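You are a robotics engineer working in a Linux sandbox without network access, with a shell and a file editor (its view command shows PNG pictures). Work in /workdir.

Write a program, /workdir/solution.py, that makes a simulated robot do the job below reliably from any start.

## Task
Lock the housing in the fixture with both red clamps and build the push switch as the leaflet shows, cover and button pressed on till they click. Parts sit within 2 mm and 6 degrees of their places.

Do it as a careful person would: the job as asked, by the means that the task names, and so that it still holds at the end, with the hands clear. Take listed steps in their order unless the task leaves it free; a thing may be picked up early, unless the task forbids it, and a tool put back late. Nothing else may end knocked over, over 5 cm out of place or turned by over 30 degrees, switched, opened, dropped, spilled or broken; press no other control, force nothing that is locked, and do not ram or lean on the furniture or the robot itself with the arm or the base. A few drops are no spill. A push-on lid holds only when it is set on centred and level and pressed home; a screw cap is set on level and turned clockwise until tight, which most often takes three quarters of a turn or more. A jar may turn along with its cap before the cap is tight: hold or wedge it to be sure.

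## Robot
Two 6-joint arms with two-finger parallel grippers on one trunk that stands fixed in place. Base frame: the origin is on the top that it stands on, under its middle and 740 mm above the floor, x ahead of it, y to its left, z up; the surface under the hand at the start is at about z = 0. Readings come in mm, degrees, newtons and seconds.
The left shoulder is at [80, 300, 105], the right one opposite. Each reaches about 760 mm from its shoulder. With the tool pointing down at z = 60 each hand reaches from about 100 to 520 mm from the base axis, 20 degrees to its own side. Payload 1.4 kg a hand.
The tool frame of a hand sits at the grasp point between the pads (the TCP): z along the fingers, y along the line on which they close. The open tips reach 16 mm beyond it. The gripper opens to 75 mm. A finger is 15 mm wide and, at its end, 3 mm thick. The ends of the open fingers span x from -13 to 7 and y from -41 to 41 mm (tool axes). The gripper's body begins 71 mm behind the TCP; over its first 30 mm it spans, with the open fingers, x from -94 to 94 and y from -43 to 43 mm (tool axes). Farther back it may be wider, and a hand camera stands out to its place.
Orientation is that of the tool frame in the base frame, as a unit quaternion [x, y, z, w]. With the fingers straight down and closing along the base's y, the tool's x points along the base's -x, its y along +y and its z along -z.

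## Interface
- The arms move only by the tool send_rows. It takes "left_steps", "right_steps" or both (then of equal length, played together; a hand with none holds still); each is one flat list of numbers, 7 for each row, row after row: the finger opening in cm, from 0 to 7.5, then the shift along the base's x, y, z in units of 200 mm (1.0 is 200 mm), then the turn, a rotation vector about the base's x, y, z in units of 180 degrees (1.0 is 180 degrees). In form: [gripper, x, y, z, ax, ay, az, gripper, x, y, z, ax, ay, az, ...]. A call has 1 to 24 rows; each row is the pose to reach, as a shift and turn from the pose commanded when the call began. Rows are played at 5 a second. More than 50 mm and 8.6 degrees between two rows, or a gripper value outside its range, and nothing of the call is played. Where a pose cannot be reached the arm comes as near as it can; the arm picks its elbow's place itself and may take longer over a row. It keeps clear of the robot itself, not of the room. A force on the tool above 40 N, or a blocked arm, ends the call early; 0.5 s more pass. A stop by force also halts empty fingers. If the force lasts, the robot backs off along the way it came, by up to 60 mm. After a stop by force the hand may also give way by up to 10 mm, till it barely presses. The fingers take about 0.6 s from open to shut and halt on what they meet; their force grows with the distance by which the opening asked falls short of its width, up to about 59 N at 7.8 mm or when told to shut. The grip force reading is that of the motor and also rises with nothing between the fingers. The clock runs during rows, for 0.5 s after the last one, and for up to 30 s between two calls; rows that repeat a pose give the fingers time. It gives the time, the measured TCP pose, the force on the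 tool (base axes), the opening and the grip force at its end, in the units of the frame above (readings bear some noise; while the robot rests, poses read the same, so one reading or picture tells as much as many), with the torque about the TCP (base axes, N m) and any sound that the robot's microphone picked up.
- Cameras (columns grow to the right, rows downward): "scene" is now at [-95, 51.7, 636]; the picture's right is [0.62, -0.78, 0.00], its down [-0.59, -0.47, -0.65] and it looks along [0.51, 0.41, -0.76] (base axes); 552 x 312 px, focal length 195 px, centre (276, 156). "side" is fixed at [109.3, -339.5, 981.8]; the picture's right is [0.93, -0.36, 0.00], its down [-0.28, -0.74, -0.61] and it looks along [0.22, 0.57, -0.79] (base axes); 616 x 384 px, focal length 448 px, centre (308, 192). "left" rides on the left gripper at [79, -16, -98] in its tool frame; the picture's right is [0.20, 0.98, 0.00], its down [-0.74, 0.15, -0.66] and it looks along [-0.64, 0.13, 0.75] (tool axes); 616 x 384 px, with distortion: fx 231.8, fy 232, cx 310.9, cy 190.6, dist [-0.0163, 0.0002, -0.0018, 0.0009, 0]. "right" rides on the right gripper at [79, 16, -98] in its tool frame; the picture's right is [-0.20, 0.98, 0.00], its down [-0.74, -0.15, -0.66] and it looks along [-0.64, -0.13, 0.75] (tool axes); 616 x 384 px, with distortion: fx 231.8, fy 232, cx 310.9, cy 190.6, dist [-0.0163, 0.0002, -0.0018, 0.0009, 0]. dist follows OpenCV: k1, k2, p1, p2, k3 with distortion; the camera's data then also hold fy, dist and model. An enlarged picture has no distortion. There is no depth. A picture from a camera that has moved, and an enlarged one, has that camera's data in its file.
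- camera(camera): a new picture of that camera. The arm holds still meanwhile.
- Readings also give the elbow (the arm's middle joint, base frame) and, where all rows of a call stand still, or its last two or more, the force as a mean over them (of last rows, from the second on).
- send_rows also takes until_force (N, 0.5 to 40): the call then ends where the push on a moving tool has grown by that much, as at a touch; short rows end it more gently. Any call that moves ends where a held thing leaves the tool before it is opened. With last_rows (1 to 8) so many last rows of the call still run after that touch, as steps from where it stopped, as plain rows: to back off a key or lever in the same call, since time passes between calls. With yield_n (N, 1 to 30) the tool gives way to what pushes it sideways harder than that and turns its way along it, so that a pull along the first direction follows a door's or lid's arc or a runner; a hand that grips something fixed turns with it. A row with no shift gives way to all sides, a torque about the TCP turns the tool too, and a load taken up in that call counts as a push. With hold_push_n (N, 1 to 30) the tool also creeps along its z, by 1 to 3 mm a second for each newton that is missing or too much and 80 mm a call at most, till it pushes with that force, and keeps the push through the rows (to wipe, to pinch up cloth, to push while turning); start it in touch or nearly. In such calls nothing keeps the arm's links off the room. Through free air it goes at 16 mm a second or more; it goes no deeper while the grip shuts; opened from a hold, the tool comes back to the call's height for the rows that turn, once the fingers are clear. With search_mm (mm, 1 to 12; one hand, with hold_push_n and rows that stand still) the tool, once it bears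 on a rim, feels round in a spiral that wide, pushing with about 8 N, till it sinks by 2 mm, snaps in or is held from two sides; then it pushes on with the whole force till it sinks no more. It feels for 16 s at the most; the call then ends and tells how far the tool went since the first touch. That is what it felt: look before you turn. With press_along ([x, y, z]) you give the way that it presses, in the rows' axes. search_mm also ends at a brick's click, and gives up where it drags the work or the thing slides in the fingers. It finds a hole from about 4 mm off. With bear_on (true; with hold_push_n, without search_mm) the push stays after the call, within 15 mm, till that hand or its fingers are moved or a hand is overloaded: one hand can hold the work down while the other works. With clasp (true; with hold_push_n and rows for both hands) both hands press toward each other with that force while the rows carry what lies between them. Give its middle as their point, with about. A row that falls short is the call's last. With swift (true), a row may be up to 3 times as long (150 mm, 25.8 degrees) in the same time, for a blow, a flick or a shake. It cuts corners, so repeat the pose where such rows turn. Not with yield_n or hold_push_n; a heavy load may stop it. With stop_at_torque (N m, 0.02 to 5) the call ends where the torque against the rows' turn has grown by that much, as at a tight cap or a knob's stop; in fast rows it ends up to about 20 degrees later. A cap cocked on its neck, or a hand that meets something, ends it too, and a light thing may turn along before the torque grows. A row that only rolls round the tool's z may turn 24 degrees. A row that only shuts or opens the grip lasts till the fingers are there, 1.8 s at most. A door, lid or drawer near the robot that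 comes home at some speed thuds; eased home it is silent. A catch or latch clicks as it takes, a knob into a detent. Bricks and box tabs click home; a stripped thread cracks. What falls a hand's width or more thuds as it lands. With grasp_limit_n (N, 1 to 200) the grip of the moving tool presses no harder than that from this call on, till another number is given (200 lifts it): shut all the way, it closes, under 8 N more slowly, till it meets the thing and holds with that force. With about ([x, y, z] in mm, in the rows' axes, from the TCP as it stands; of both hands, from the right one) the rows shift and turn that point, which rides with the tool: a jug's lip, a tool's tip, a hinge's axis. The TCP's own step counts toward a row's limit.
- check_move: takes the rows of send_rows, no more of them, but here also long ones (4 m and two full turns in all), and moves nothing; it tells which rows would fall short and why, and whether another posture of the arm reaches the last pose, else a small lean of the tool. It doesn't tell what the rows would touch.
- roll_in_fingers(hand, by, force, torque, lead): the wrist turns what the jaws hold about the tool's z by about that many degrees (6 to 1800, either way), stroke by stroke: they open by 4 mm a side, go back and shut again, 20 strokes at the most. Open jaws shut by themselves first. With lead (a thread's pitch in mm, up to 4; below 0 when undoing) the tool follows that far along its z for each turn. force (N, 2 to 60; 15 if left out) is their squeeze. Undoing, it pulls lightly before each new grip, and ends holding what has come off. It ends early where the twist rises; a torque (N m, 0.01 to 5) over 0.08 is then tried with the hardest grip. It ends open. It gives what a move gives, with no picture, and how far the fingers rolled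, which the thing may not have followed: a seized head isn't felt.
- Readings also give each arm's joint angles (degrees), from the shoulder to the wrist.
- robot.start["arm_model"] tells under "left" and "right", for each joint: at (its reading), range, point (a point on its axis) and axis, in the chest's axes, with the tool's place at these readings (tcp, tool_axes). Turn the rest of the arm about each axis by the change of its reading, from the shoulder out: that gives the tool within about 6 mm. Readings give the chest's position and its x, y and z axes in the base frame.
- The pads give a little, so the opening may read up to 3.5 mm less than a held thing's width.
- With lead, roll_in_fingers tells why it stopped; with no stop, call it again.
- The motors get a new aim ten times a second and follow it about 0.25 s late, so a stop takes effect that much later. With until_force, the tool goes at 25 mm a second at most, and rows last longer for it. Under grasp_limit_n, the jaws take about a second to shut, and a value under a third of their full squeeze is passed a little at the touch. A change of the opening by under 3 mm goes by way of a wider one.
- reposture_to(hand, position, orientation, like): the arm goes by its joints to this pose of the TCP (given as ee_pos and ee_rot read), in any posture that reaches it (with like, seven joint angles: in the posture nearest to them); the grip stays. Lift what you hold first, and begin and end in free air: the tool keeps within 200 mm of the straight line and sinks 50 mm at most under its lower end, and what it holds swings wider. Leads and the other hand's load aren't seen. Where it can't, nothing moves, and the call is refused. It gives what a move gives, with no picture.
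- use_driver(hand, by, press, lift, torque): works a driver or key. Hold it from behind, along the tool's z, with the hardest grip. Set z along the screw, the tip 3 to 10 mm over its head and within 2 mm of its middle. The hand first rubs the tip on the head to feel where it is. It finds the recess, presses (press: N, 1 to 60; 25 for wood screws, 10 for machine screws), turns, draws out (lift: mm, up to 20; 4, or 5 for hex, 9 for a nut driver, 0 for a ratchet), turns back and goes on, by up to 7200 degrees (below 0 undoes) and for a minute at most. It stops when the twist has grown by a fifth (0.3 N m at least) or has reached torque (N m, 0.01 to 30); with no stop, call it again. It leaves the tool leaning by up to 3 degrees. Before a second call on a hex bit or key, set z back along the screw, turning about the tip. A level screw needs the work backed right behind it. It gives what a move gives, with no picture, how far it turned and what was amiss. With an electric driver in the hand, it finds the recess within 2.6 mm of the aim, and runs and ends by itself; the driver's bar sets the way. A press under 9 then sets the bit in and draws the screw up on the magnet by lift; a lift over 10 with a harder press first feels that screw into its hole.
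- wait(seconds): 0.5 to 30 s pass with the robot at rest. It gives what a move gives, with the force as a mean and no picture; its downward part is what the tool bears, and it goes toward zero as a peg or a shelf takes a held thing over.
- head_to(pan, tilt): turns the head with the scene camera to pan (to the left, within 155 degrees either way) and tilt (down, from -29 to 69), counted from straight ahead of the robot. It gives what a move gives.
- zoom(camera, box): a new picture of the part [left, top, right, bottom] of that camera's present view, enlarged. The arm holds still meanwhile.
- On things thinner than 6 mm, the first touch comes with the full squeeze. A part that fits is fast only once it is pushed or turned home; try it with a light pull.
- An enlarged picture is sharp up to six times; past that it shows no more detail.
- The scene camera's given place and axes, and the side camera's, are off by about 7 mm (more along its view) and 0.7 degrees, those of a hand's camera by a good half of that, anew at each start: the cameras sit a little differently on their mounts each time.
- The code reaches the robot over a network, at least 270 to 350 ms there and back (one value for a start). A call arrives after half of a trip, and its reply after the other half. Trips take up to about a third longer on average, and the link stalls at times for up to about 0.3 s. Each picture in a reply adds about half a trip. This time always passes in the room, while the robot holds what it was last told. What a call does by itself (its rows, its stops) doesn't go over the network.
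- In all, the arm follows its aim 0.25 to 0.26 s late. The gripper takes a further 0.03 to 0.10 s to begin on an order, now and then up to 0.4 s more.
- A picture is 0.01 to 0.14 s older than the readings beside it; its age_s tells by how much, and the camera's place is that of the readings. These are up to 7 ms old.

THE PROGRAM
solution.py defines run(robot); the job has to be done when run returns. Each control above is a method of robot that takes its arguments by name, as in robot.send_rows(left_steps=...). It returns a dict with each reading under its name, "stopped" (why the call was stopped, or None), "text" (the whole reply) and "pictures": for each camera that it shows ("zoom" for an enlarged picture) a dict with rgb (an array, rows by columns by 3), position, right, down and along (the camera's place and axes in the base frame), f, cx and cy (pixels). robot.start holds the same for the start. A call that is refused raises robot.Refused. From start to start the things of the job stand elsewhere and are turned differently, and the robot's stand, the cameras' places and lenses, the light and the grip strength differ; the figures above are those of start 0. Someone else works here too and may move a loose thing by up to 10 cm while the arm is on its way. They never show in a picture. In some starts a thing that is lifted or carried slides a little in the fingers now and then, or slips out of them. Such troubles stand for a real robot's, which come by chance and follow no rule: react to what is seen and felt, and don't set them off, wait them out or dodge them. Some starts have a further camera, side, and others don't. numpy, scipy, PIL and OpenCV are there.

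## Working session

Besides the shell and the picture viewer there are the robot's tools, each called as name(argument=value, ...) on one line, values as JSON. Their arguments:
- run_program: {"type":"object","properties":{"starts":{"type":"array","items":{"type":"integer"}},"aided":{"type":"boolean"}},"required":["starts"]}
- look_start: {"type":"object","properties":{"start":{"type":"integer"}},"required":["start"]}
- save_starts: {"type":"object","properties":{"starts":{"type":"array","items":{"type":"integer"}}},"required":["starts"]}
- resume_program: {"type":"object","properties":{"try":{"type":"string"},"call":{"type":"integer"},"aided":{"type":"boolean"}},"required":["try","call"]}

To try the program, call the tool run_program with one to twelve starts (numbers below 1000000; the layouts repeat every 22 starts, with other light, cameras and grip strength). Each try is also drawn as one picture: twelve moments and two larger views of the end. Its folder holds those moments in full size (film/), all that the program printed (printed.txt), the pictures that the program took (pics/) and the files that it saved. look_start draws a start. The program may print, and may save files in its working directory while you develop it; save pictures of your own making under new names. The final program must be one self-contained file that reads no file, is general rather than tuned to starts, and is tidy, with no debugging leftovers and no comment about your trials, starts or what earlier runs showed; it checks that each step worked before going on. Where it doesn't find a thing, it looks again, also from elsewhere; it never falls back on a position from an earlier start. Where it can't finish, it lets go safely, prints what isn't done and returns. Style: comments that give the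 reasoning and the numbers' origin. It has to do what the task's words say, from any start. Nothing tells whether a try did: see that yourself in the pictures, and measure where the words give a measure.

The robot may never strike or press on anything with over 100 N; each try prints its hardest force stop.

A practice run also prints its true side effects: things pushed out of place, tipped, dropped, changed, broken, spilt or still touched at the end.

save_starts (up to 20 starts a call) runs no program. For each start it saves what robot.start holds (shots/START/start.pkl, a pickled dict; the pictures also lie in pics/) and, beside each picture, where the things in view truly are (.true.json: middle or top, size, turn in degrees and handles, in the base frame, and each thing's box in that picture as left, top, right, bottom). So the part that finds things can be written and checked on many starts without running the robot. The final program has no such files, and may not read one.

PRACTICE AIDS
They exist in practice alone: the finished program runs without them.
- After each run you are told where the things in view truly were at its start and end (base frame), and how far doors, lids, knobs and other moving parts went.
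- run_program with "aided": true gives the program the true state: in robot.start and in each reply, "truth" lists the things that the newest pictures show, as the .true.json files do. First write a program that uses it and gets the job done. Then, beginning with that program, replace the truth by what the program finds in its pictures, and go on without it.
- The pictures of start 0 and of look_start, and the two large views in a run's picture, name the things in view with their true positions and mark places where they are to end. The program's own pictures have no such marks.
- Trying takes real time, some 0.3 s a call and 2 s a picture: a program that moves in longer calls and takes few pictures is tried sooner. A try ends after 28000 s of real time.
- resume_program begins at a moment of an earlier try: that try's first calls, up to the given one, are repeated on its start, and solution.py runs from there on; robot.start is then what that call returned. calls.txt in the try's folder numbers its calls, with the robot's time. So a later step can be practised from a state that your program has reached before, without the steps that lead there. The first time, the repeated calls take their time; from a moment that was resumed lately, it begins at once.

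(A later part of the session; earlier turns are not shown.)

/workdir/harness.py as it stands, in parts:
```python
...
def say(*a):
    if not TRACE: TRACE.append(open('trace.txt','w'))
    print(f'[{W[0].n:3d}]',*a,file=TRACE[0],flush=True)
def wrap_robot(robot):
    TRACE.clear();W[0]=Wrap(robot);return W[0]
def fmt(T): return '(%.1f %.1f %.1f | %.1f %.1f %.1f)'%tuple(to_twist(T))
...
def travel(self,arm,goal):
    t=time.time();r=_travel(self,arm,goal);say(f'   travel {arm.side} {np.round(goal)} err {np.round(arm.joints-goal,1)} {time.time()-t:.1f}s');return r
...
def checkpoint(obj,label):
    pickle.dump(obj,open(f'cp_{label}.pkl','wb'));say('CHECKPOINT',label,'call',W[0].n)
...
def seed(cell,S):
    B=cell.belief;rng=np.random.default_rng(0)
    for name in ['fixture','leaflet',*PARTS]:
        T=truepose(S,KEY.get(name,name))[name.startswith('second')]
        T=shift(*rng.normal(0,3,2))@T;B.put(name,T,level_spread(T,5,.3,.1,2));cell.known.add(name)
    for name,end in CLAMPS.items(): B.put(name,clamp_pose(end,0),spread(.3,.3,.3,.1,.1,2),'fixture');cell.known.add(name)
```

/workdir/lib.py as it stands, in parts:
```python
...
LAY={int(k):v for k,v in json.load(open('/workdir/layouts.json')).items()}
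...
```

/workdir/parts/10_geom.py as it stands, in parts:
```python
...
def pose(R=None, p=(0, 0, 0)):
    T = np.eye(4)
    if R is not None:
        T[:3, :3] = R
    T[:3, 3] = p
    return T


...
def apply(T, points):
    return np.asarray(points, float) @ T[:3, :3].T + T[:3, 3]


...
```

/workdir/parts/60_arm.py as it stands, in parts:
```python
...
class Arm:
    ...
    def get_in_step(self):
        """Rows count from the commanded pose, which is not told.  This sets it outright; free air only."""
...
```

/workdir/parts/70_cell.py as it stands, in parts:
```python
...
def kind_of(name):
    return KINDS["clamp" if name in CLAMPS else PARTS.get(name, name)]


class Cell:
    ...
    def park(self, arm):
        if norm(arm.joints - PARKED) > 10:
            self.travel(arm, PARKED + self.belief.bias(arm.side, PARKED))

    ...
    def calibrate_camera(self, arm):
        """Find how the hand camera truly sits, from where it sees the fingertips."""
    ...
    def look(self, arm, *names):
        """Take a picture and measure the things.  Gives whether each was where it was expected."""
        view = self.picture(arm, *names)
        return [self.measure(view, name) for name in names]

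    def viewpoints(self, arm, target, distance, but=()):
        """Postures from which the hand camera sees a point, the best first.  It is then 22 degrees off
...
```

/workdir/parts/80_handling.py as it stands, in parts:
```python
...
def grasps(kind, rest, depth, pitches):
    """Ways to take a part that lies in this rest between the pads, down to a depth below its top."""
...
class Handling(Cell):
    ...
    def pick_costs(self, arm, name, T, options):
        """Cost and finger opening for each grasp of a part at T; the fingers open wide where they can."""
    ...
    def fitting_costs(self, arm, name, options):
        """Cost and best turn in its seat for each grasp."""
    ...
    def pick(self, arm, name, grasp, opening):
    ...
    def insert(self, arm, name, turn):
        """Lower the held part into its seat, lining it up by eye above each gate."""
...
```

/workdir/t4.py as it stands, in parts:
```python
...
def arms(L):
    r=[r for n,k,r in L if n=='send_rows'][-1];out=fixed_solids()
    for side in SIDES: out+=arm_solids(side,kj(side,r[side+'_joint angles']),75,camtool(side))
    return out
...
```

```bash
cd /workdir && cat parts/70_cell.py parts/80_handling.py harness.py solution.py lib.py
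```

```text
# ======================================================================================
# The work cell: what stands where, and how to move and look among it
# ======================================================================================

PARTS = {"housing": "housing", "contact unit": "contact unit", "orange terminal": "orange terminal",
         "green terminal": "green terminal", "first cord grip": "cord grip", "second cord grip": "cord grip",
         "lamp": "lamp", "cover": "cover", "button": "button"}
CLAMPS = {"left clamp": -1, "right clamp": 1}
FIT_FLOOR = spread(0.15, 0.15, 0.15, 0.15, 0.15, 0.15)      # the shapes are not more exact than this
TRAVEL_ROOM, TALLEST_PART = 12.0, 40.0


def kind_of(name):
    return KINDS["clamp" if name in CLAMPS else PARTS.get(name, name)]


class Cell:
    def __init__(self, robot):
        self.robot, self.belief = robot, Belief()
        self.arms = {side: Arm(robot, side, self.belief) for side in SIDES}
        self.known = set()
        self.fixed = fixed_solids()
        self.random = np.random.default_rng(1)

    def pose(self, name):
        return self.belief.pose(name)

    # ---- What stands in the way ---------------------------------------------------------

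    def solids(self, but=()):
        """All bodies that are known, except the named things and arms."""
        solids = list(self.fixed)
        for name in sorted(self.known - set(but)):
            T = self.pose(name)
            solids += [solid.moved(T) for solid in kind_of(name).shape.solids]
        for side, arm in self.arms.items():
            if side not in but:
                solids += arm_solids(side, arm.joints, arm.opening, arm.mount)
        return solids

    def wall(self):
        """The bench ends in a panel behind the leaflet.  Gives its normal and its distance."""
        if not {"fixture", "leaflet"} <= self.known:
            return np.array([1.0, 0, 0]), 1e4
        normal = self.pose("fixture")[:3, 1]
        return normal, (apply(self.pose("leaflet"), KINDS["leaflet"].corners) @ normal).max()

    def clearance(self, arm, joints, opening, solids, load=None, floor=0.0):
        """Least distance (mm, at most 30) of the arm from anything, for each set of joint angles.
        The load is given as points in the tool frame."""
        frames = link_frames(arm.side, joints)
        balls = hand_balls(opening, arm.mount)
        balls[:, 3] += 0.05 * np.maximum(np.linalg.norm(balls[:, :3] - (0, 0, TIP), axis=1) - 30, 0)    # for 3 degrees
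        if load is not None:
            balls = np.r_[balls, np.c_[load, np.zeros(len(load))]]
        hand, forearm = (np.einsum("nij,mj->nmi", T[:, :3, :3], b[:, :3]) + T[:, None, :3, 3]
                         for T, b in ((frames[-1], balls), (frames[2], FOREARM_BALLS)))
        points, radii = np.concatenate([hand, forearm], 1), np.r_[balls[:, 3], FOREARM_BALLS[:, 3]]
        normal, distance = self.wall()
        room = np.minimum((np.minimum(points[..., 2] - floor, distance - points @ normal) - radii).min(1), 30)
        low, high = points.min(1) - 80, points.max(1) + 80
        for solid in solids:
            near = ((solid.corners.max(0) > low) & (solid.corners.min(0) < high)).all(1)
            if near.any():
                room[near] = np.minimum(room[near], (solid.distance(points[near]) - radii).min(1))
        # The robot refuses poses that bring the hand within about 50 mm of the upper arm's axis.
        foot, along = frames[1][:, None, :3, 3], frames[1][:, None, :3, 2]
        height = np.clip(((hand - foot) * along).sum(2, keepdims=True), 0, UPPER_ARM)
        own = (np.linalg.norm(hand - foot - height * along, axis=2) - balls[:, 3]).min(1) - 50
        return np.where(own < 0, np.minimum(own, room), room)

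    def load_points(self, name, T):
        """Points that stand for a thing at the pose T in the tool."""
        return apply(T, np.r_[kind_of(name).corners[::2], kind_of(name).sketch.samples[::4, :3]])

    def travel(self, arm, goal):
        """Go to these joint angles by the shortest free way through a few sampled postures."""
        arm.get_in_step()
        solids = self.solids(but=(arm.side, arm.held))
        load = self.load_points(arm.held, self.belief.value[arm.held]) if arm.held else None
        ends = np.array([arm.joints, goal])

        def room(joints):
            return self.clearance(arm, joints, max(arm.opening, arm.grip), solids, load, TALLEST_PART)

        # The ends may lie close to things; more room is asked the farther the arm is from them.
        at_ends, weights = room(ends), np.array([7, 7, 6, 4, 4, 2.0])      # mm that the hand moves per degree

        def free(joints):
            away = np.linalg.norm((joints[:, None] - ends) * weights, axis=2)
            return room(joints) >= np.minimum(TRAVEL_ROOM, (at_ends - 0.5 + 0.1 * away).min(1))

        def between(a, b):
            return np.linspace(a, b, 2 + int(norm((b - a) * weights) / 12))

        tools = tool_frame(arm.side, ends)
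        raised = np.concatenate([joints_at(arm.side, shift(z=z) @ tools) for z in (40, 90, 150)])
        nodes = np.r_[ends, raised, [(end[0], *PARKED[1:5], end[5]) for end in ends]]
        nodes = nodes[(np.arange(len(nodes)) < 2) | (arm.room(nodes) > 0)]
        checked = {}
        for extra in (0, 40, 160):
            mix = self.random.dirichlet(np.full(len(nodes), 2 / len(nodes)), extra) @ nodes + self.random.normal(0, 18, (extra, 6))
            mix = mix[arm.room(mix) > 0]
            nodes = np.r_[nodes, mix[free(mix)]] if len(mix) else nodes
            cost = np.linalg.norm((nodes[:, None] - nodes) * weights, axis=2) + 30
            for edge in (edge for edge, passable in checked.items() if not passable):
                cost[edge] = cost[edge[::-1]] = 0
            for _ in range(150):
                before = csgraph.dijkstra(cost, indices=1, return_predecessors=True)[1]
                route = [0]
                while route[-1] not in (1, -9999):
                    route.append(before[route[-1]])
                if route[-1] != 1:
                    break
                for edge in zip(route, route[1:]):
                    if edge not in checked:
                        checked[edge] = free(between(*nodes[list(edge)])).all()
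                    if not checked[edge]:
                        cost[edge] = cost[edge[::-1]] = 0
                        break
                else:
                    return arm.follow(nodes[route[1:]], stride=25 if arm.held else 35)
        raise Setback(f"no free way for the {arm.side} arm")

    def park(self, arm):
        if norm(arm.joints - PARKED) > 10:
            self.travel(arm, PARKED + self.belief.bias(arm.side, PARKED))

    # ---- Looking ------------------------------------------------------------------------

    def occluders(self, view, but=()):
        """What can hide things in this view.  Of its own arm a hand camera sees only the fingers."""
        for arm in self.arms.values():
            if view.camera == arm.camera:
                hand = finger_solids(arm.opening) + [block((-98, 8), (-70, 70), (-90, -52))]
                return self.solids((*but, arm.side)) + [solid.moved(arm.T) for solid in hand]
        return self.solids(but)

    def calibrate_camera(self, arm):
        """Find how the hand camera truly sits, from where it sees the fingertips."""
        arm.set_fingers(30)
        view = arm.picture(apply(arm.T, lattice((-30, 12), (-35, 35), (-15, 22))))
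        doubt = self.belief.doubt(arm.camera, arm.tool)
        starts = [arm.T @ shift(x, y) for x in (-5, 0, 5) for y in (-5, 0, 5)]
        fit = max((fit_shape([view], finger_shape(arm.opening), arm.T, doubt, start=T, capture=2.5) for T in starts),
                  key=lambda fit: fit.support)
        if fit.support > 0.6:
            self.belief.observe(arm.camera, arm.tool, fit.T, fit.information, fit.pull, FIT_FLOOR)
        return fit.support > 0.6

    def fit(self, view, name, expected=None):
        """Fit a thing near where it is expected, starting from several sides if that is in doubt."""
        kind, view.T = kind_of(name), self.pose(view.camera)
        expected = self.pose(name) if expected is None else expected
        doubt, others = self.belief.doubt(view.camera, name) + FIT_FLOOR, self.occluders(view, [name])
        scale = np.r_[1, 1, 1, [np.radians(kind.radius)] * 3]
        variances, axes = np.linalg.eigh(doubt * scale * scale[:, None])
        sigmas = np.sqrt(variances[::-1][:3])
        starts = [expected] + [expected @ from_twist(k * sigma * axis / scale)
                               for sigma, axis in zip(sigmas, axes.T[::-1]) if sigma > 0.7 for k in (-1.5, 1.5)]
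        if sigmas[0] > 2.5:
            search, turn = Search(view, others), min(20, np.sqrt(doubt[5, 5])) * (kind.period > 0)
            trials = [search.slide(kind, expected @ upright(0, 0, k * turn), min(3.5 * sigmas[0], 60)) for k in (-2, -1, 0, 1, 2)]
            starts = [expected] + [T for _, T in sorted(trials, key=lambda trial: -trial[0])[:3]]
        capture = np.clip(sigmas[0], 1.0, kind.grain)
        fits = [fit_shape([view], kind.shape, expected, doubt, others, start, capture) for start in starts]
        return max(fits, key=lambda fit: fit.merit)

    def measure(self, view, name):
        """Fit a thing and, if it is there, take that in."""
        fit = self.fit(view, name)
        there = fit.merit > 0.45 and fit.length > 60
        if there:
            self.belief.observe(view.camera, name, fit.T, fit.information, fit.pull, FIT_FLOOR * (100 if name == "leaflet" else 1))
        return there

    def picture(self, arm, *names):
        """A view that takes in the named things, with room for the doubt about them."""
        points = []
        for name in names:
            margin = 4 + 3 * np.sqrt(np.linalg.eigvalsh(self.belief.doubt(arm.camera, name)[:3, :3])[-1])
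            corners = apply(self.pose(name), kind_of(name).corners)
            points += [corners + margin * offset for offset in np.r_[np.eye(3), -np.eye(3)]]
        return arm.picture(np.concatenate(points))

    def look(self, arm, *names):
        """Take a picture and measure the things.  Gives whether each was where it was expected."""
        view = self.picture(arm, *names)
        return [self.measure(view, name) for name in names]

    def viewpoints(self, arm, target, distance, but=()):
        """Postures from which the hand camera sees a point, the best first.  It is then 22 degrees off
        the tool's axis, which is in the picture and clear of the fingers."""
        offset = target[:2] - shoulder(arm.side)[:2]
        heading, ray = np.degrees(np.arctan2(offset[1], offset[0])), rot_y(-22)[:, 2]
        poses, costs = [], []
        for roll, pitch, farther in product(range(-90, 91, 30), range(-80, 41, 15), (1, 1.25, 1.6, 2.1)):
            R = rot_z(heading) @ rot_y(pitch) @ rot_z(roll) @ DOWN
            poses.append(pose(R, target - R @ (arm.mount[:3, 3] + ray * distance * farther)))
            costs.append(3 * farther + np.square((np.degrees(np.arccos(-(R @ ray)[2])) - 22) / 20))
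        poses = np.array(poses)
        joints = arm.solve(poses)
        costs = np.array(costs) + np.linalg.norm(joints - arm.joints, axis=1) / 100
        solids, blockers = self.solids((arm.side, arm.held)), self.solids((arm.side, arm.held, *but))
        load = self.load_points(arm.held, self.belief.value[arm.held]) if arm.held else None
        usable = np.flatnonzero(arm.room(joints) > 2)
        usable = usable[self.clearance(arm, joints[usable], arm.opening, solids, load, 20) > TRAVEL_ROOM + 5]
        patch = target + lattice((-12, 12), (-12, 12), [0])
        for k in usable:
            costs[k] += 8 * hidden(patch, apply(poses[k], arm.mount[:3, 3]), blockers).mean()
        return joints[usable[np.argsort(costs[usable])]]
# ======================================================================================
# Picking up, setting down and fitting
# ======================================================================================

# A seat lies in the frame of its base.  On the way down the part's foot passes the gates, where it
# first has to be in line with something; the depth is how far down the fingers may take hold.
Seat = namedtuple("Seat", "base x y z gates depth")
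SEATS = {
    "housing": Seat("fixture", 0, 0, NEST_FLOOR, (NEST_TOP,), 8.5),
    "contact unit": Seat("housing", 0, -7, 6, (HOUSING_TOP,), 9),
    "orange terminal": Seat("housing", -34, -7, 6, (HOUSING_TOP,), 9),
    "green terminal": Seat("housing", 34, -7, 6, (HOUSING_TOP,), 9),
    "first cord grip": Seat("housing", -34, 17, 6, (HOUSING_TOP,), 8),
    "second cord grip": Seat("housing", 34, 17, 6, (HOUSING_TOP,), 8),
    "lamp": Seat("housing", 0, 17, 6, (HOUSING_TOP,), 12),
    "cover": Seat("housing", 0, 0, 16, (28, HOUSING_TOP), 13),
    "button": Seat("housing", 0, -7, 38, (45,), 10),
}
PAD = np.array([0, 0, TIP - 4])         # the middle of the part of the pads that grips
GRIP_FORCE = 35

# The tool's pose in the part, the part's width between the pads, and how awkward the hold is.
Grasp = namedtuple("Grasp", "T width cost")


def pinch(point, yaw, pitch):
    """The tool with its pads at a point, closing along y turned by the yaw, leaning about that line."""
    R = rot_z(yaw) @ rot_y(pitch) @ DOWN
    return pose(R, point - R @ PAD)


def grasps(kind, rest, depth, pitches):
    """Ways to take a part that lies in this rest between the pads, down to a depth below its top."""
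    x, y, z = kind.size
    corners = apply(rest, lattice((-x / 2, x / 2), (-y / 2, y / 2), (0, z)))
    low, high, found = corners.min(0), corners.max(0), []
    for yaw in range(0, 360, 30 if kind.period == 0 and abs(rest[2, 2]) > 0.9 else 90):
        width = (high - low)[0 if yaw % 180 == 90 else 1]
        for pitch in pitches if width < FULL_OPENING - 12 else ():
            below_pad = 4 * np.cos(np.radians(pitch)) + 6 * abs(np.sin(np.radians(pitch)))
            point = np.r_[(low + high)[:2] / 2, max(high[2] - depth, 2.5) + below_pad]
            found.append(Grasp(inv(rest) @ pinch(point, yaw, pitch), width, (pitch / 25) ** 2))
    return found


class Handling(Cell):
    def seat(self, name, turn=0.0, z=None):
        seat = SEATS[name]
        return self.pose(seat.base) @ upright(seat.x, seat.y, turn, seat.z if z is None else z)

    def awkwardness(self, arm, poses, openings, solids, needed):
        """A cost for coming straight down to each tool pose; infinite where it cannot be done."""
        poses, openings = np.array(poses), np.array(openings)
        joints = np.stack([arm.solve(shift(z=z) @ poses) for z in (0, 14, 30)], 1)
        room = arm.room(joints).min(1)
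        costs = np.where(room > 1, 3 / (1 + np.abs(room)), np.inf)
        for opening in np.unique(openings):
            index = np.flatnonzero(np.isfinite(costs) & (openings == opening))
            if len(index):
                clear = self.clearance(arm, joints[index].reshape(-1, 6), opening, solids, floor=-5).reshape(-1, 3).min(1)
                costs[index] += np.where(clear > needed, 2 / (1 + np.abs(clear - needed)), np.inf)
        return costs

    def pick_costs(self, arm, name, T, options):
        """Cost and finger opening for each grasp of a part at T; the fingers open wide where they can."""
        solids = self.solids((arm.side, name))
        best = np.full(len(options), np.inf), np.zeros(len(options))
        for gap, extra in ((16, 0), (8, 1.5)):
            openings = np.array([min(round(g.width + gap), FULL_OPENING) for g in options])
            costs = self.awkwardness(arm, [T @ g.T for g in options], openings, solids, 2.5) + [g.cost + extra for g in options]
            best = np.minimum(costs, best[0]), np.where(costs < best[0], openings, best[1])
        return best

    def fitting_costs(self, arm, name, options):
        """Cost and best turn in its seat for each grasp."""
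        period = kind_of(name).period or 30
        turns = np.arange(0, 360, period)
        poses = [self.seat(name, turn, SEATS[name].z + 3) @ g.T for g in options for turn in turns]
        costs = self.awkwardness(arm, poses, np.repeat([round(g.width + 4) for g in options], len(turns)),
                                 self.solids((arm.side, name)), 0.5).reshape(len(options), -1)
        return costs.min(1), turns[costs.argmin(1)]

    def pick(self, arm, name, grasp, opening):
        def target():
            return self.pose(name) @ grasp.T

        lift = apply(self.pose(name), kind_of(name).corners)[:, 2].max() + 12 - apply(target(), (0, 0, TIP))[2]
        arm.grip = opening
        self.travel(arm, arm.solve(shift(z=lift) @ target()))
        self.confirm(arm, name)
        arm.settle(shift(z=lift) @ target(), within=2, height=4)
        arm.move(target())
        for _ in range(2):
            self.confirm(arm, name)
            if not arm.settle(target(), within=1.0):
                break
        arm.set_fingers(0, grasp_limit_n=GRIP_FORCE)
        if not -5 < arm.opening - grasp.width < 2.5:
            arm.set_fingers(opening)
            arm.move(shift(z=lift) @ arm.T)
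            raise Setback(f"the fingers did not close on the {name}")
        self.take_hold(arm, name, grasp)
        arm.move(shift(z=lift) @ arm.T)
        self.check_hold(arm)

    def confirm(self, arm, name):
        if not self.look(arm, name)[0]:
            raise Setback(f"the {name} is not where it was")

    def take_hold(self, arm, name, grasp):
        """The pads have centred the part and turned it square to themselves."""
        T = self.belief.relative(arm.tool, name)[0]
        pad = apply(grasp.T, PAD)
        square = Rotation.align_vectors([[0, 1, 0]], [T[:3, :3] @ grasp.T[:3, 1]])[0].as_matrix() @ T[:3, :3]
        T = pose(square, apply(T, pad) * (1, 0, 1) - square @ pad)
        A = adjoint(inv(T) @ shift(*PAD))
        self.belief.put(name, T, A @ spread(0.8, 0.4, 0.8, 0.7, 2, 0.7) @ A.T, arm.tool)
        arm.held = name

    def check_hold(self, arm, *others):
        """Measure how the part sits in the fingers now; it may have slid."""
        name = arm.held
        A = adjoint(inv(self.belief.value[name]) @ shift(*PAD))
        self.belief.loosen(name, A @ spread(0.5, 0.1, 0.5, 0.2, 1.5, 0.2) @ A.T)
        view = self.picture(arm, name, *others)
        seen = [self.measure(view, other) for other in others]
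        if not self.measure(view, name):
            self.belief.loosen(name, A @ spread(3, 0.3, 3, 1, 10, 1) @ A.T)
            if not self.measure(view, name):
                raise Setback(f"the {name} cannot be made out in the fingers")
        return all(seen)

    def let_go(self, arm, base, T, doubt):
        """Open a little and rise; the part is then taken to lie at T in its base."""
        name = arm.held
        arm.relax()
        arm.set_fingers(arm.opening + 7)
        self.belief.put(name, T, doubt, base)
        arm.held = None
        arm.move(shift(z=28) @ arm.T)

    def insert(self, arm, name, turn):
        """Lower the held part into its seat, lining it up by eye above each gate."""
        seat = SEATS[name]

        def tool_at(z):
            return self.seat(name, turn, z) @ inv(self.belief.value[name])

        def height():
            return self.belief.relative(seat.base, name)[0][2, 3]

        self.travel(arm, arm.solve(tool_at(seat.gates[0] + 22)))
        self.check_hold(arm, seat.base)
        for gate in seat.gates:
            for attempt in range(5):
                for look in range(4):
                    # The shoulder is level with the work, so alone it moves the part straight down,
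                    # and the joints that would stir it sideways can stay stuck.
                    through = arm.solve(tool_at(gate - 1))
                    dip = np.eye(6)[1] * np.degrees(1 / norm(tool_at(gate)[:2, 3] - shoulder(arm.side)[:2]))
                    above = tool_frame(arm.side, through - 5.5 * dip) @ self.belief.value[arm.tool]
                    if not arm.settle(above, point=self.belief.value[name][:3, 3]) and look:
                        break
                    if not self.check_hold(arm, seat.base):
                        raise Setback(f"the {seat.base} cannot be made out")
                say("entry", fmt(inv(self.seat(name, turn, gate)) @ self.pose(name)))
                path = [arm.joints + t * (height() - gate + 3) * dip for t in (0.5, 1)]
                if gate == seat.gates[-1]:
                    path += [arm.solve(tool_at(z)) for z in np.arange(gate - 6, seat.z - 12, -4)]
                arm.follow(path, touching=True)
                say("down", fmt(inv(self.seat(name, turn, 0)) @ self.pose(name)), self.robot.last[arm.side + "_wrist_force"])
                self.check_hold(arm, seat.base)
                say("seen", fmt(inv(self.seat(name, turn, 0)) @ self.pose(name)))
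                if height() < gate - 1.5:
                    break
                arm.move(shift(z=8) @ arm.T, touching=True)
            else:
                raise Setback(f"the {name} does not go in")
        self.let_go(arm, seat.base, upright(seat.x, seat.y, turn, seat.z), spread(0.3, 0.3, 2, 0.7, 0.7, 0.7))
# dev only: tracing wrappers round the final-style parts
from lib import *
import lib,os,traceback
class Wrap:
    def __init__(s,robot):
        s._r=robot;s.start=robot.start;s.Refused=robot.Refused;s.n=0;s.last=robot.start;s.truth={};s.clock=0;s.note(robot.start)
    def note(s,r):
        s.clock=r.get('clock',s.clock)
        if r.get('truth'): s.truth=r['truth']
    def __getattr__(s,n):
        if n.startswith('_'): raise AttributeError(n)
        def call(**kw):
            r=getattr(s._r,n)(**kw);s.n+=1;s.note(r)
            if 'clock' in r:
                s.last=r
                odd=[l for l in r['text'].splitlines() if not l.startswith(('clock','left_','right_','chest','head pan','left joints allow','right joints allow'))]
                if odd or r['stopped']: say('  TEXT',n,r['stopped'],' | '.join(odd)[:300])
            return r
        return call
    def __getstate__(s): return {k:v for k,v in s.__dict__.items() if k not in('_r','Refused','last')}
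    def __setstate__(s,d): s.__dict__.update(d)
W=[None];T0=time.time();TRACE=[]
def say(*a):
    if not TRACE: TRACE.append(open('trace.txt','w'))
    print(f'[{W[0].n:3d}]',*a,file=TRACE[0],flush=True)
def wrap_robot(robot):
    TRACE.clear();W[0]=Wrap(robot);return W[0]
def fmt(T): return '(%.1f %.1f %.1f | %.1f %.1f %.1f)'%tuple(to_twist(T))
_fit=Cell.fit
def fit(self,view,name,expected=None):
    t=time.time();E=self.pose(name) if expected is None else expected;d=self.belief.doubt(view.camera,name)
    f=_fit(self,view,name,expected)
    say(f'   fit {name} sup {f.support:.2f} mer {f.merit:.2f} L{f.length:.0f} f{view.f:.0f} off',fmt(inv(E)@f.T),'sig %.1f %.1f'%(np.sqrt(np.trace(d[:3,:3])),np.sqrt(np.trace(d[3:,3:]))),f'{time.time()-t:.1f}s')
    os.makedirs('fits',exist_ok=True);o=self.occluders(view,[name])
    if max(view.size)<1000:
        view.im=draw(view,kind_of(name).shape,f.T,o,im=getattr(view,'im',None));cv2.imwrite(f'fits/{W[0].n:03d}.jpg',view.im,[1,85])
    pickle.dump(dict(rgb=cv2.imencode('.png',view.rgb)[1],f=view.f,centre=view.centre,T=view.T,E=E,fit=f.T,doubt=d,others=[x for x in o if norm(x.middle-E[:3,3])<250],name=name),open(f'fits/{W[0].n:03d}_{name.split()[0]}.pkl','wb')) if os.path.exists('/workdir/KEEP') else None
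    return f
Cell.fit=fit
_settle=Arm.settle
def settle(self,T,*a,**k):
    n=W[0].n;e0=fmt(inv(self.T)@T);r=_settle(self,T,*a,**k);say(f'   settle {e0} -> {fmt(inv(self.T)@T)} in {W[0].n-n}');return r
Arm.settle=settle
_travel=Cell.travel
def travel(self,arm,goal):
    t=time.time();r=_travel(self,arm,goal);say(f'   travel {arm.side} {np.round(goal)} err {np.round(arm.joints-goal,1)} {time.time()-t:.1f}s');return r
Cell.travel=travel
def checkpoint(obj,label):
    pickle.dump(obj,open(f'cp_{label}.pkl','wb'));say('CHECKPOINT',label,'call',W[0].n)
def restore(robot,path):
    obj=pickle.load(open(path,'rb'));w=obj.robot;w._r=robot;w.Refused=robot.Refused;w.last=robot.start;W[0]=w;TRACE.clear();return obj
lib.say=say;lib.fmt=fmt
KEY={'contact unit':'contact','orange terminal':'orange','green terminal':'green','first cord grip':'cord','second cord grip':'cord'}
def seed(cell,S):
    B=cell.belief;rng=np.random.default_rng(0)
    for name in ['fixture','leaflet',*PARTS]:
        T=truepose(S,KEY.get(name,name))[name.startswith('second')]
        T=shift(*rng.normal(0,3,2))@T;B.put(name,T,level_spread(T,5,.3,.1,2));cell.known.add(name)
    for name,end in CLAMPS.items(): B.put(name,clamp_pose(end,0),spread(.3,.3,.3,.1,.1,2),'fixture');cell.known.add(name)
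import sys;sys.path.insert(0,'/workdir')
from harness import *
def run(robot):
    r=wrap_robot(robot);cell=Cell(r);B=cell.belief;rng=np.random.default_rng(0)
    arm=cell.arms['left'];arm.get_in_step()
    arm.follow([np.array([0,25,-20,-25,0,0.])])
    for a in ([20,10,10,-20,0,60.],[20,45,-35,-35,0,20.]):
        T=tool_frame('left',a);arm.follow([a])
        for i in range(14):
            G=shift(*rng.normal(0,(1,2,4)[i%3],3))@T@from_twist(np.r_[0,0,0,rng.normal(0,.3,3)]);arm.settle(G)
            if i%3==0:
                a0=arm.joints;arm.follow([a0+[0,1.2,0,0,0,0]]);say('dip',arm.joints-a0)
    say(arm.lag.ravel())
import sys,json,glob,pickle,time;sys.path.insert(0,'/workdir/src')
for f in sorted(glob.glob('/workdir/parts/*.py')): exec(compile(open(f).read(),f,'exec'))
from dev import readlog
np.set_printoptions(precision=2,suppress=True,linewidth=170)
LAY={int(k):v for k,v in json.load(open('/workdir/layouts.json')).items()}
def truepose(s,name):
    if name=='fixture':
        a,b=[np.array(next(t for t in LAY[s] if t['name'].startswith(n))['pivot']) for n in('left sw','right sw')]
        return [upright(*((a+b)/2)[:2],np.degrees(np.arctan2(*(b-a)[1::-1])))]
    return [upright(*t['centre'][:2],t['yaw']) for t in LAY[s] if name in t['name'] and 'yaw' in t]
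def scenepics(s):
    L=readlog(glob.glob(f'/workdir/runs/01[12]_start{s}')[0])
    return [r['pictures']['scene'] for n,k,r in L if n=='camera'][0],[r['pictures']['zoom'] for n,k,r in L if n=='zoom'],L
def mosaic(s):
    full,Z,L=scenepics(s);Z=Z[:9];T=[]
    for k,p in enumerate(Z):
        ref=full['rgb'][k//3*104:k//3*104+104,k%3*184:k%3*184+184].astype(float);sm=cv2.resize(p['rgb'],(184,104),interpolation=cv2.INTER_AREA).astype(float)
        T.append(np.clip(p['rgb']*np.median((ref+1)/(sm+1),(0,1)),0,255).astype('uint8'))
    return View({**Z[0],'rgb':np.vstack([np.hstack(T[j*3:j*3+3]) for j in range(3)])})
def draw(view,shape,T,others=(),k=2,col=(0,255,255),im=None):
    if im is None: im=cv2.resize(view.rgb[:,:,::-1],None,fx=k,fy=k,interpolation=cv2.INTER_CUBIC)
    seen=seen_samples(view,shape,T,others)
    if seen.sum()==0: return im
    uv,n,J,sp=view.edges_of(shape,T,seen);o,sure=view.nearest_edges(uv,n,.8)
    for (u,v),s in zip((uv+.5)*k-.5,sure): cv2.circle(im,(int(round(u*8)),int(round(v*8))),6,col if s>.4 else (255,0,255),-1,cv2.LINE_AA,3)
    return im
def drawsolid(view,solid,im,k=2,col=(0,255,0)):
    uv=(view.project(solid.corners)+.5)*k-.5
    cv2.polylines(im,[cv2.convexHull(np.round(uv).astype(np.int32))],True,col,1,cv2.LINE_AA)
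def crop(im,view,P,k,w,h):
    u,v=(view.project(np.array(P,float))*k).astype(int);im=cv2.copyMakeBorder(im,h,h,w,w,cv2.BORDER_CONSTANT);u=np.clip(u,0,im.shape[1]-2*w);v=np.clip(v,0,im.shape[0]-2*h);return im[v+h-h//2:v+h+h-h//2,u+w-w//2:u+w+w-w//2]
```

```bash
cd /workdir && cat t3.py && python3 t3.py 2>&1 | tail -30; ls shots/9 shots/9/pics; python3 -c "
from lib import *
for t in LAY[9]: print(t)
"
```

```text
from harness import *
for S in range(22):
    if S==6: continue
    st=pickle.load(open(f'shots/{S}/start.pkl','rb'));c=Handling(type('R',(),dict(start=st)));seed(c,S)
    side='right' if S in(18,21) else 'left';arm=c.arms[side];o='left' if side=='right' else 'right';c.belief.read[o]=PARKED;line=f'{S}: ';t=time.time()
    for name in PARTS:
        G=grasps(kind_of(name),np.eye(4),SEATS[name].depth,(-30,-20,-10,0,10,20,30))
        p,op=c.pick_costs(arm,name,c.pose(name),G);f,turn=c.fitting_costs(arm,name,G)
        line+=f'{name[:4]} {p.min():.1f}/{f.min():.1f}/{(p+f).min():.1f}  '
        c.belief.put(name,upright(SEATS[name].x,SEATS[name].y,0,SEATS[name].z),spread(1,1,1,1,1,1),SEATS[name].base)
    print(line,f'{time.time()-t:.1f}')
0: hous 0.9/0.6/1.6  cont 0.7/0.6/1.7  oran 2.5/0.7/3.2  gree 0.2/0.6/1.1  firs 3.0/0.7/inf  seco 0.2/0.7/1.2  lamp inf/0.5/inf  cove 0.3/0.4/1.0  butt 0.4/0.3/0.9   8.9
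1: hous inf/0.7/inf  cont 1.5/0.6/2.4  oran 1.6/0.6/2.4  gree 1.8/0.7/inf  firs 0.2/0.7/1.2  seco 0.2/0.7/inf  lamp 0.9/0.5/1.8  cove 0.3/0.5/0.9  butt 0.4/0.3/0.9   8.9
2: hous inf/0.6/inf  cont 0.2/0.6/1.0  oran 0.3/0.6/1.1  gree 0.6/0.6/1.4  firs 0.2/0.7/1.2  seco 0.2/0.7/1.2  lamp 0.7/0.5/1.7  cove 0.5/0.5/1.1  butt 0.4/0.3/0.9   9.3
3: hous 1.7/0.6/2.4  cont inf/0.6/inf  oran 0.5/0.7/1.7  gree 0.3/0.6/1.2  firs 0.3/0.7/1.3  seco 0.3/0.7/1.2  lamp 0.3/0.5/1.0  cove 0.3/0.4/1.0  butt 0.4/0.3/0.9   8.3
4: hous 0.3/0.6/1.0  cont inf/0.7/inf  oran 0.2/0.7/1.1  gree 0.3/0.7/1.2  firs 0.5/0.8/1.5  seco 0.9/0.8/1.7  lamp inf/0.5/inf  cove 0.5/0.4/1.0  butt 0.6/0.3/1.1   11.1
5: hous inf/0.7/inf  cont 0.4/0.6/1.2  oran inf/0.6/inf  gree 0.2/0.7/1.1  firs 0.4/0.7/1.4  seco inf/0.7/inf  lamp 1.0/0.5/1.9  cove 0.4/0.5/0.9  butt 0.4/0.3/0.9   8.2
7: hous inf/0.7/inf  cont 0.3/0.6/1.1  oran 1.8/0.6/inf  gree 0.9/0.7/1.8  firs 0.2/0.7/1.2  seco 0.5/0.7/1.3  lamp 0.8/0.5/1.4  cove 0.3/0.5/0.9  butt 3.0/0.3/3.4   8.2
8: hous 0.3/0.7/1.0  cont inf/0.7/inf  oran 0.4/0.7/1.1  gree 0.2/0.7/1.4  firs inf/0.8/inf  seco inf/0.8/inf  lamp inf/0.6/inf  cove 0.4/0.5/1.0  butt 0.4/0.4/0.9   9.0
9: hous 0.3/0.6/1.0  cont 0.2/0.7/1.0  oran 0.3/0.7/2.4  gree 0.3/0.7/1.1  firs 0.2/0.8/1.1  seco 0.8/0.8/inf  lamp 0.3/0.5/1.0  cove 0.3/0.4/1.0  butt 0.6/0.3/1.1   9.6
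10: hous inf/0.6/inf  cont inf/0.6/inf  oran inf/0.7/inf  gree 0.3/0.6/1.1  firs 0.4/0.7/1.9  seco 0.2/0.7/1.2  lamp 0.2/0.5/1.0  cove inf/0.4/inf  butt 0.5/0.3/1.1   8.3
11: hous 1.7/0.6/2.4  cont 0.9/0.6/inf  oran inf/0.7/inf  gree 1.9/0.6/2.5  firs 0.2/0.7/1.2  seco 0.2/0.7/1.2  lamp 0.2/0.5/1.0  cove 0.3/0.4/1.0  butt 0.5/0.3/0.9   8.1
12: hous 0.9/0.6/inf  cont 0.2/0.6/1.2  oran inf/0.7/inf  gree 0.7/0.6/1.5  firs 0.4/0.7/1.3  seco 0.2/0.7/1.2  lamp 2.0/0.5/2.5  cove 0.4/0.4/1.1  butt 0.4/0.3/0.9   7.5
13: hous 0.3/0.6/1.2  cont 0.6/0.6/3.4  oran inf/0.7/inf  gree 0.4/0.6/1.2  firs 0.6/0.7/1.6  seco 0.2/0.7/1.2  lamp inf/0.5/inf  cove 0.6/0.4/1.4  butt 0.4/0.3/0.9   7.3
14: hous 0.3/0.6/1.1  cont inf/0.6/inf  oran inf/0.7/inf  gree 0.6/0.6/1.5  firs 0.5/0.7/1.3  seco 0.3/0.7/1.6  lamp inf/0.5/inf  cove 0.3/0.4/1.1  butt 0.6/0.3/1.1   6.4
15: hous 0.5/0.6/1.5  cont inf/0.7/inf  oran 0.2/0.7/1.0  gree 0.2/0.7/1.1  firs 0.7/0.7/1.6  seco 0.3/0.8/1.2  lamp 0.4/0.5/1.1  cove 0.3/0.5/0.9  butt 0.4/0.3/0.9   8.5
16: hous 0.3/0.7/1.0  cont 0.4/0.6/1.2  oran 1.2/0.6/3.0  gree inf/0.7/inf  firs 0.2/0.7/inf  seco 0.7/0.7/inf  lamp inf/0.5/inf  cove 0.5/0.5/1.0  butt inf/0.3/inf   7.1
17: hous inf/0.6/inf  cont 0.9/0.6/1.6  oran inf/0.7/inf  gree 0.3/0.6/1.1  firs 0.2/0.7/1.2  seco 0.2/0.7/1.2  lamp inf/0.5/inf  cove 0.4/0.4/1.0  butt 0.4/0.3/1.0   7.1
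18: hous 0.4/0.6/1.1  cont 0.2/0.6/1.1  oran 0.3/0.6/1.1  gree 0.7/0.6/1.6  firs 0.4/0.7/1.5  seco inf/0.7/inf  lamp 0.6/0.5/2.1  cove inf/0.4/inf  butt 0.4/0.3/0.9   6.9
19: hous 3.7/0.6/inf  cont 1.8/0.6/2.4  oran inf/0.7/inf  gree 0.4/0.6/1.1  firs 0.2/0.7/1.2  seco 0.2/0.7/inf  lamp 0.2/0.5/1.0  cove 0.3/0.4/1.0  butt 0.4/0.3/0.9   7.3
20: hous inf/0.6/inf  cont inf/0.6/inf  oran inf/0.7/inf  gree 0.2/0.6/1.1  firs 0.5/0.7/inf  seco 0.3/0.7/1.2  lamp 0.2/0.5/1.0  cove 0.3/0.4/1.1  butt 0.4/0.3/0.9   7.6
21: hous 0.3/0.7/1.0  cont 0.3/0.7/1.1  oran 0.3/0.7/1.1  gree 0.3/0.7/1.1  firs 0.3/0.8/1.2  seco 1.6/0.7/2.4  lamp 0.4/0.5/1.1  cove inf/0.5/inf  butt 0.6/0.3/1.0   7.8
shots/9:
pics
start.pkl

shots/9/pics:
000_left.json
000_left.png
000_left.true.json
000_right.json
000_right.png
000_right.true.json
000_scene.json
000_scene.png
000_scene.true.json
000_side.json
000_side.png
000_side.true.json
{'name': 'long switch housing', 'centre': [74.0, 551.0, 11.0], 'size': [132.0, 56.0, 22.0], 'yaw': 141.0, 'tilt': 0, 'foot_top_z': [0.0, 22.0]}
{'name': 'orange mains terminal', 'centre': [368.0, 383.0, 13.0], 'size': [22.0, 29.0, 25.0], 'yaw': 142.0, 'tilt': 0, 'foot_top_z': [0.0, 25.0]}
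{'name': 'green load terminal', 'centre': [147.0, -117.0, 13.0], 'size': [22.0, 29.0, 25.0], 'yaw': 165.0, 'tilt': 0, 'foot_top_z': [0.0, 25.0]}
{'name': 'contact unit', 'centre': [264.0, 479.0, 20.0], 'size': [26.0, 29.0, 39.0], 'yaw': 109.0, 'tilt': 0, 'foot_top_z': [0.0, 39.0]}
{'name': 'cord grip', 'centre': [97.0, 58.0, 12.0], 'size': [22.0, 9.0, 24.0], 'yaw': -127.0, 'tilt': 0, 'foot_top_z': [0.0, 24.0]}
{'name': 'cord grip', 'centre': [347.0, -119.0, 12.0], 'size': [22.0, 9.0, 24.0], 'yaw': -46.0, 'tilt': 0, 'foot_top_z': [0.0, 24.0]}
{'name': 'pilot lamp', 'centre': [345.0, 621.0, 16.0], 'size': [12.0, 12.0, 32.0], 'yaw': -104.0, 'tilt': 0, 'foot_top_z': [0.0, 32.0]}
{'name': 'switch cover', 'centre': [117.0, 137.0, 10.0], 'size': [104.0, 56.0, 19.0], 'yaw': 15.0, 'tilt': 0, 'foot_top_z': [0.0, 19.0]}
{'name': 'button cap', 'centre': [325.0, -7.0, 8.0], 'size': [24.0, 24.0, 15.0], 'yaw': 44.0, 'tilt': 0, 'foot_top_z': [0.0, 15.0]}
{'name': 'left swing clamp', 'centre': [271.0, 253.0, 83.0], 'handles': [[274.0, 253.0, 91.0]], 'moves': 'turns', 'axis': [0.0, 0.0, 1.0], 'pivot': [275.0, 253.0, 71.0], 'now': 0.0, 'shut_open': [90.0, 0.0]}
{'name': 'leaflet', 'centre': [560.0, 121.0, 133.0], 'size': [420.0, 193.0, 265.0], 'yaw': -96.0, 'tilt': 0, 'foot_top_z': [0.0, 265.0]}
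{'name': 'right swing clamp', 'centre': [271.0, 87.0, 83.0], 'handles': [[274.0, 87.0, 91.0]], 'moves': 'turns', 'axis': [0.0, 0.0, -1.0], 'pivot': [275.0, 87.0, 71.0], 'now': 0.0, 'shut_open': [90.0, 0.0]}
```

look_start(start=9)

```text
clock: 0.0
left_ee_pos: [396.8, 294.1, 114.5]
left_ee_rot: [-0.002, 1.0, -0.006, -0.006]
left_wrist_force: [-0.3, 0.8, -1.0]
left_torque: [-0.02, 0.0, 0.02]
left_opening: 75.1
left_gripper_force: 0.0
left_joint angles: [0.5, 25.0, 0.0, 76.5, 79.2, 89.2, 0.7]
left_elbow: [192.3, 298.0, 343.6]
right_ee_pos: [397.8, -295.0, 121.8]
right_ee_rot: [0.003, 1.0, 0.005, -0.01]
right_wrist_force: [1.1, 0.0, 0.0]
right_torque: [0.0, 0.0, -0.03]
right_opening: 75.0
right_gripper_force: 0.0
right_joint angles: [0.4, 26.0, 0.0, 73.5, 81.7, 89.4, 0.8]
right_elbow: [194.3, -298.3, 342.8]
chest position: [-0.1, 0.1, 104.9]
chest axes: [[1.0, 0.0, 0.0], [0.0, 1.0, 0.0], [0.0, 0.0, 1.0]]
head pan, tilt: [22.3, 59.2]
pictures: runs/018_start9/pics/000_scene.png, runs/018_start9/pics/000_right.png, runs/018_start9/pics/000_left.png, runs/018_start9/pics/000_side.png
```

View /workdir/runs/018_start9/pics/000_side.png

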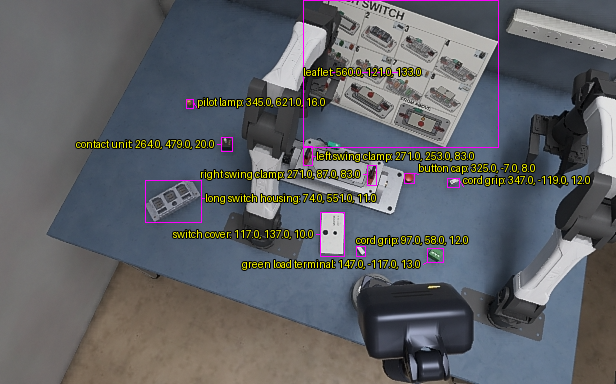

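```bash
cd /workdir && cat > solution.py <<'EOF'
import sys;sys.path.insert(0,'/workdir')
from harness import *
def run(robot):
    r=wrap_robot(robot);cell=Handling(r);B=cell.belief;S=9
    seed(cell,S);arm=cell.arms['left'];other=cell.arms['right']
    try:
        cell.park(other)
        arm.get_in_step();say('calib',cell.calibrate_camera(arm))
        for off in((0,0),(-70,0),(70,0),(0,0)):
            V=cell.viewpoints(arm,apply(cell.pose('fixture'),(*off,66)),190,but=('fixture',))
            cell.travel(arm,V[0 if off!=(0,0) or r.n<15 else 4]);say(cell.look(arm,'fixture',*CLAMPS),fmt(cell.pose('fixture')),B.value['left'])
        checkpoint(cell,'looked')
        name='housing'
        V=cell.viewpoints(arm,cell.pose(name)[:3,3],190,but=(name,));cell.travel(arm,V[0]);say(cell.look(arm,name),fmt(cell.pose(name)))
        G=grasps(kind_of(name),np.eye(4),SEATS[name].depth,(-30,-20,-10,0,10,20,30))
        p,op=cell.pick_costs(arm,name,cell.pose(name),G);f,turn=cell.fitting_costs(arm,name,G);k=np.argmin(p+f)
        say('grasp',k,fmt(G[k].T),op[k],turn[k])
        cell.pick(arm,name,G[k],op[k]);say('held',arm.opening,fmt(inv(B.value[name])))
        checkpoint(cell,'picked')
        cell.insert(arm,name,turn[k]);say(cell.look(arm,'fixture',name),fmt(B.value[name]))
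        checkpoint(cell,'housing')
    except Setback as e: say('SETBACK',e)
EOF
```

```text
(no output)
```

run_program(starts=[9])

```text
start 9: the program ran to its end; ended at 83 s after 38 calls; force stops 0; side effects: none; picture: runs/019_start9/film.png
truly, at the start (base frame, mm): long switch housing middle [74.0, 551.0, 11.0], turned 141.0 degrees; orange mains terminal middle [368.0, 383.0, 13.0], turned 142.0 degrees; green load terminal middle [147.0, -117.0, 13.0], turned 165.0 degrees; contact unit middle [264.0, 479.0, 20.0], turned 109.0 degrees; cord grip middle [97.0, 58.0, 12.0], turned -127.0 degrees; cord grip middle [347.0, -119.0, 12.0], turned -46.0 degrees; pilot lamp middle [345.0, 621.0, 16.0], turned -104.0 degrees; switch cover middle [117.0, 137.0, 10.0], turned 15.0 degrees; button cap middle [325.0, -7.0, 8.0], turned 44.0 degrees; left swing clamp middle [271.0, 253.0, 83.0], turned to 0.0 degrees (shut 90.0, open 0.0); leaflet middle [560.0, 121.0, 133.0], turned -96.0 degrees; right swing clamp middle [271.0, 87.0, 83.0], turned to 0.0 degrees (shut 90.0, open 0.0)
truly, at the end (base frame, mm): long switch housing middle [275.0, 170.0, 73.0], turned -90.0 degrees; orange mains terminal middle [368.0, 383.0, 13.0], turned 142.0 degrees; green load terminal middle [147.0, -117.0, 13.0], turned 165.0 degrees; contact unit middle [264.0, 479.0, 20.0], turned 109.0 degrees; cord grip middle [97.0, 58.0, 12.0], turned -127.0 degrees; cord grip middle [347.0, -119.0, 12.0], turned -46.0 degrees; pilot lamp middle [345.0, 621.0, 16.0], turned -104.0 degrees; switch cover middle [117.0, 137.0, 10.0], turned 15.0 degrees; button cap middle [325.0, -7.0, 8.0], turned 44.0 degrees; right swing clamp middle [271.0,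 87.0, 83.0], turned to 0.0 degrees (shut 90.0, open 0.0); left swing clamp middle [271.0, 253.0, 83.0], turned to 0.0 degrees (shut 90.0, open 0.0); leaflet middle [560.0, 121.0, 133.0], turned -96.0 degrees
truly, parts that move: left swing clamp turns from 90 (shut) to 0 (open) degrees: 0 at the start, 0 to 0 on the way, 0 at the end; right swing clamp turns from 90 (shut) to 0 (open) degrees: 0 at the start, 0 to 0 on the way, 0 at the end
```

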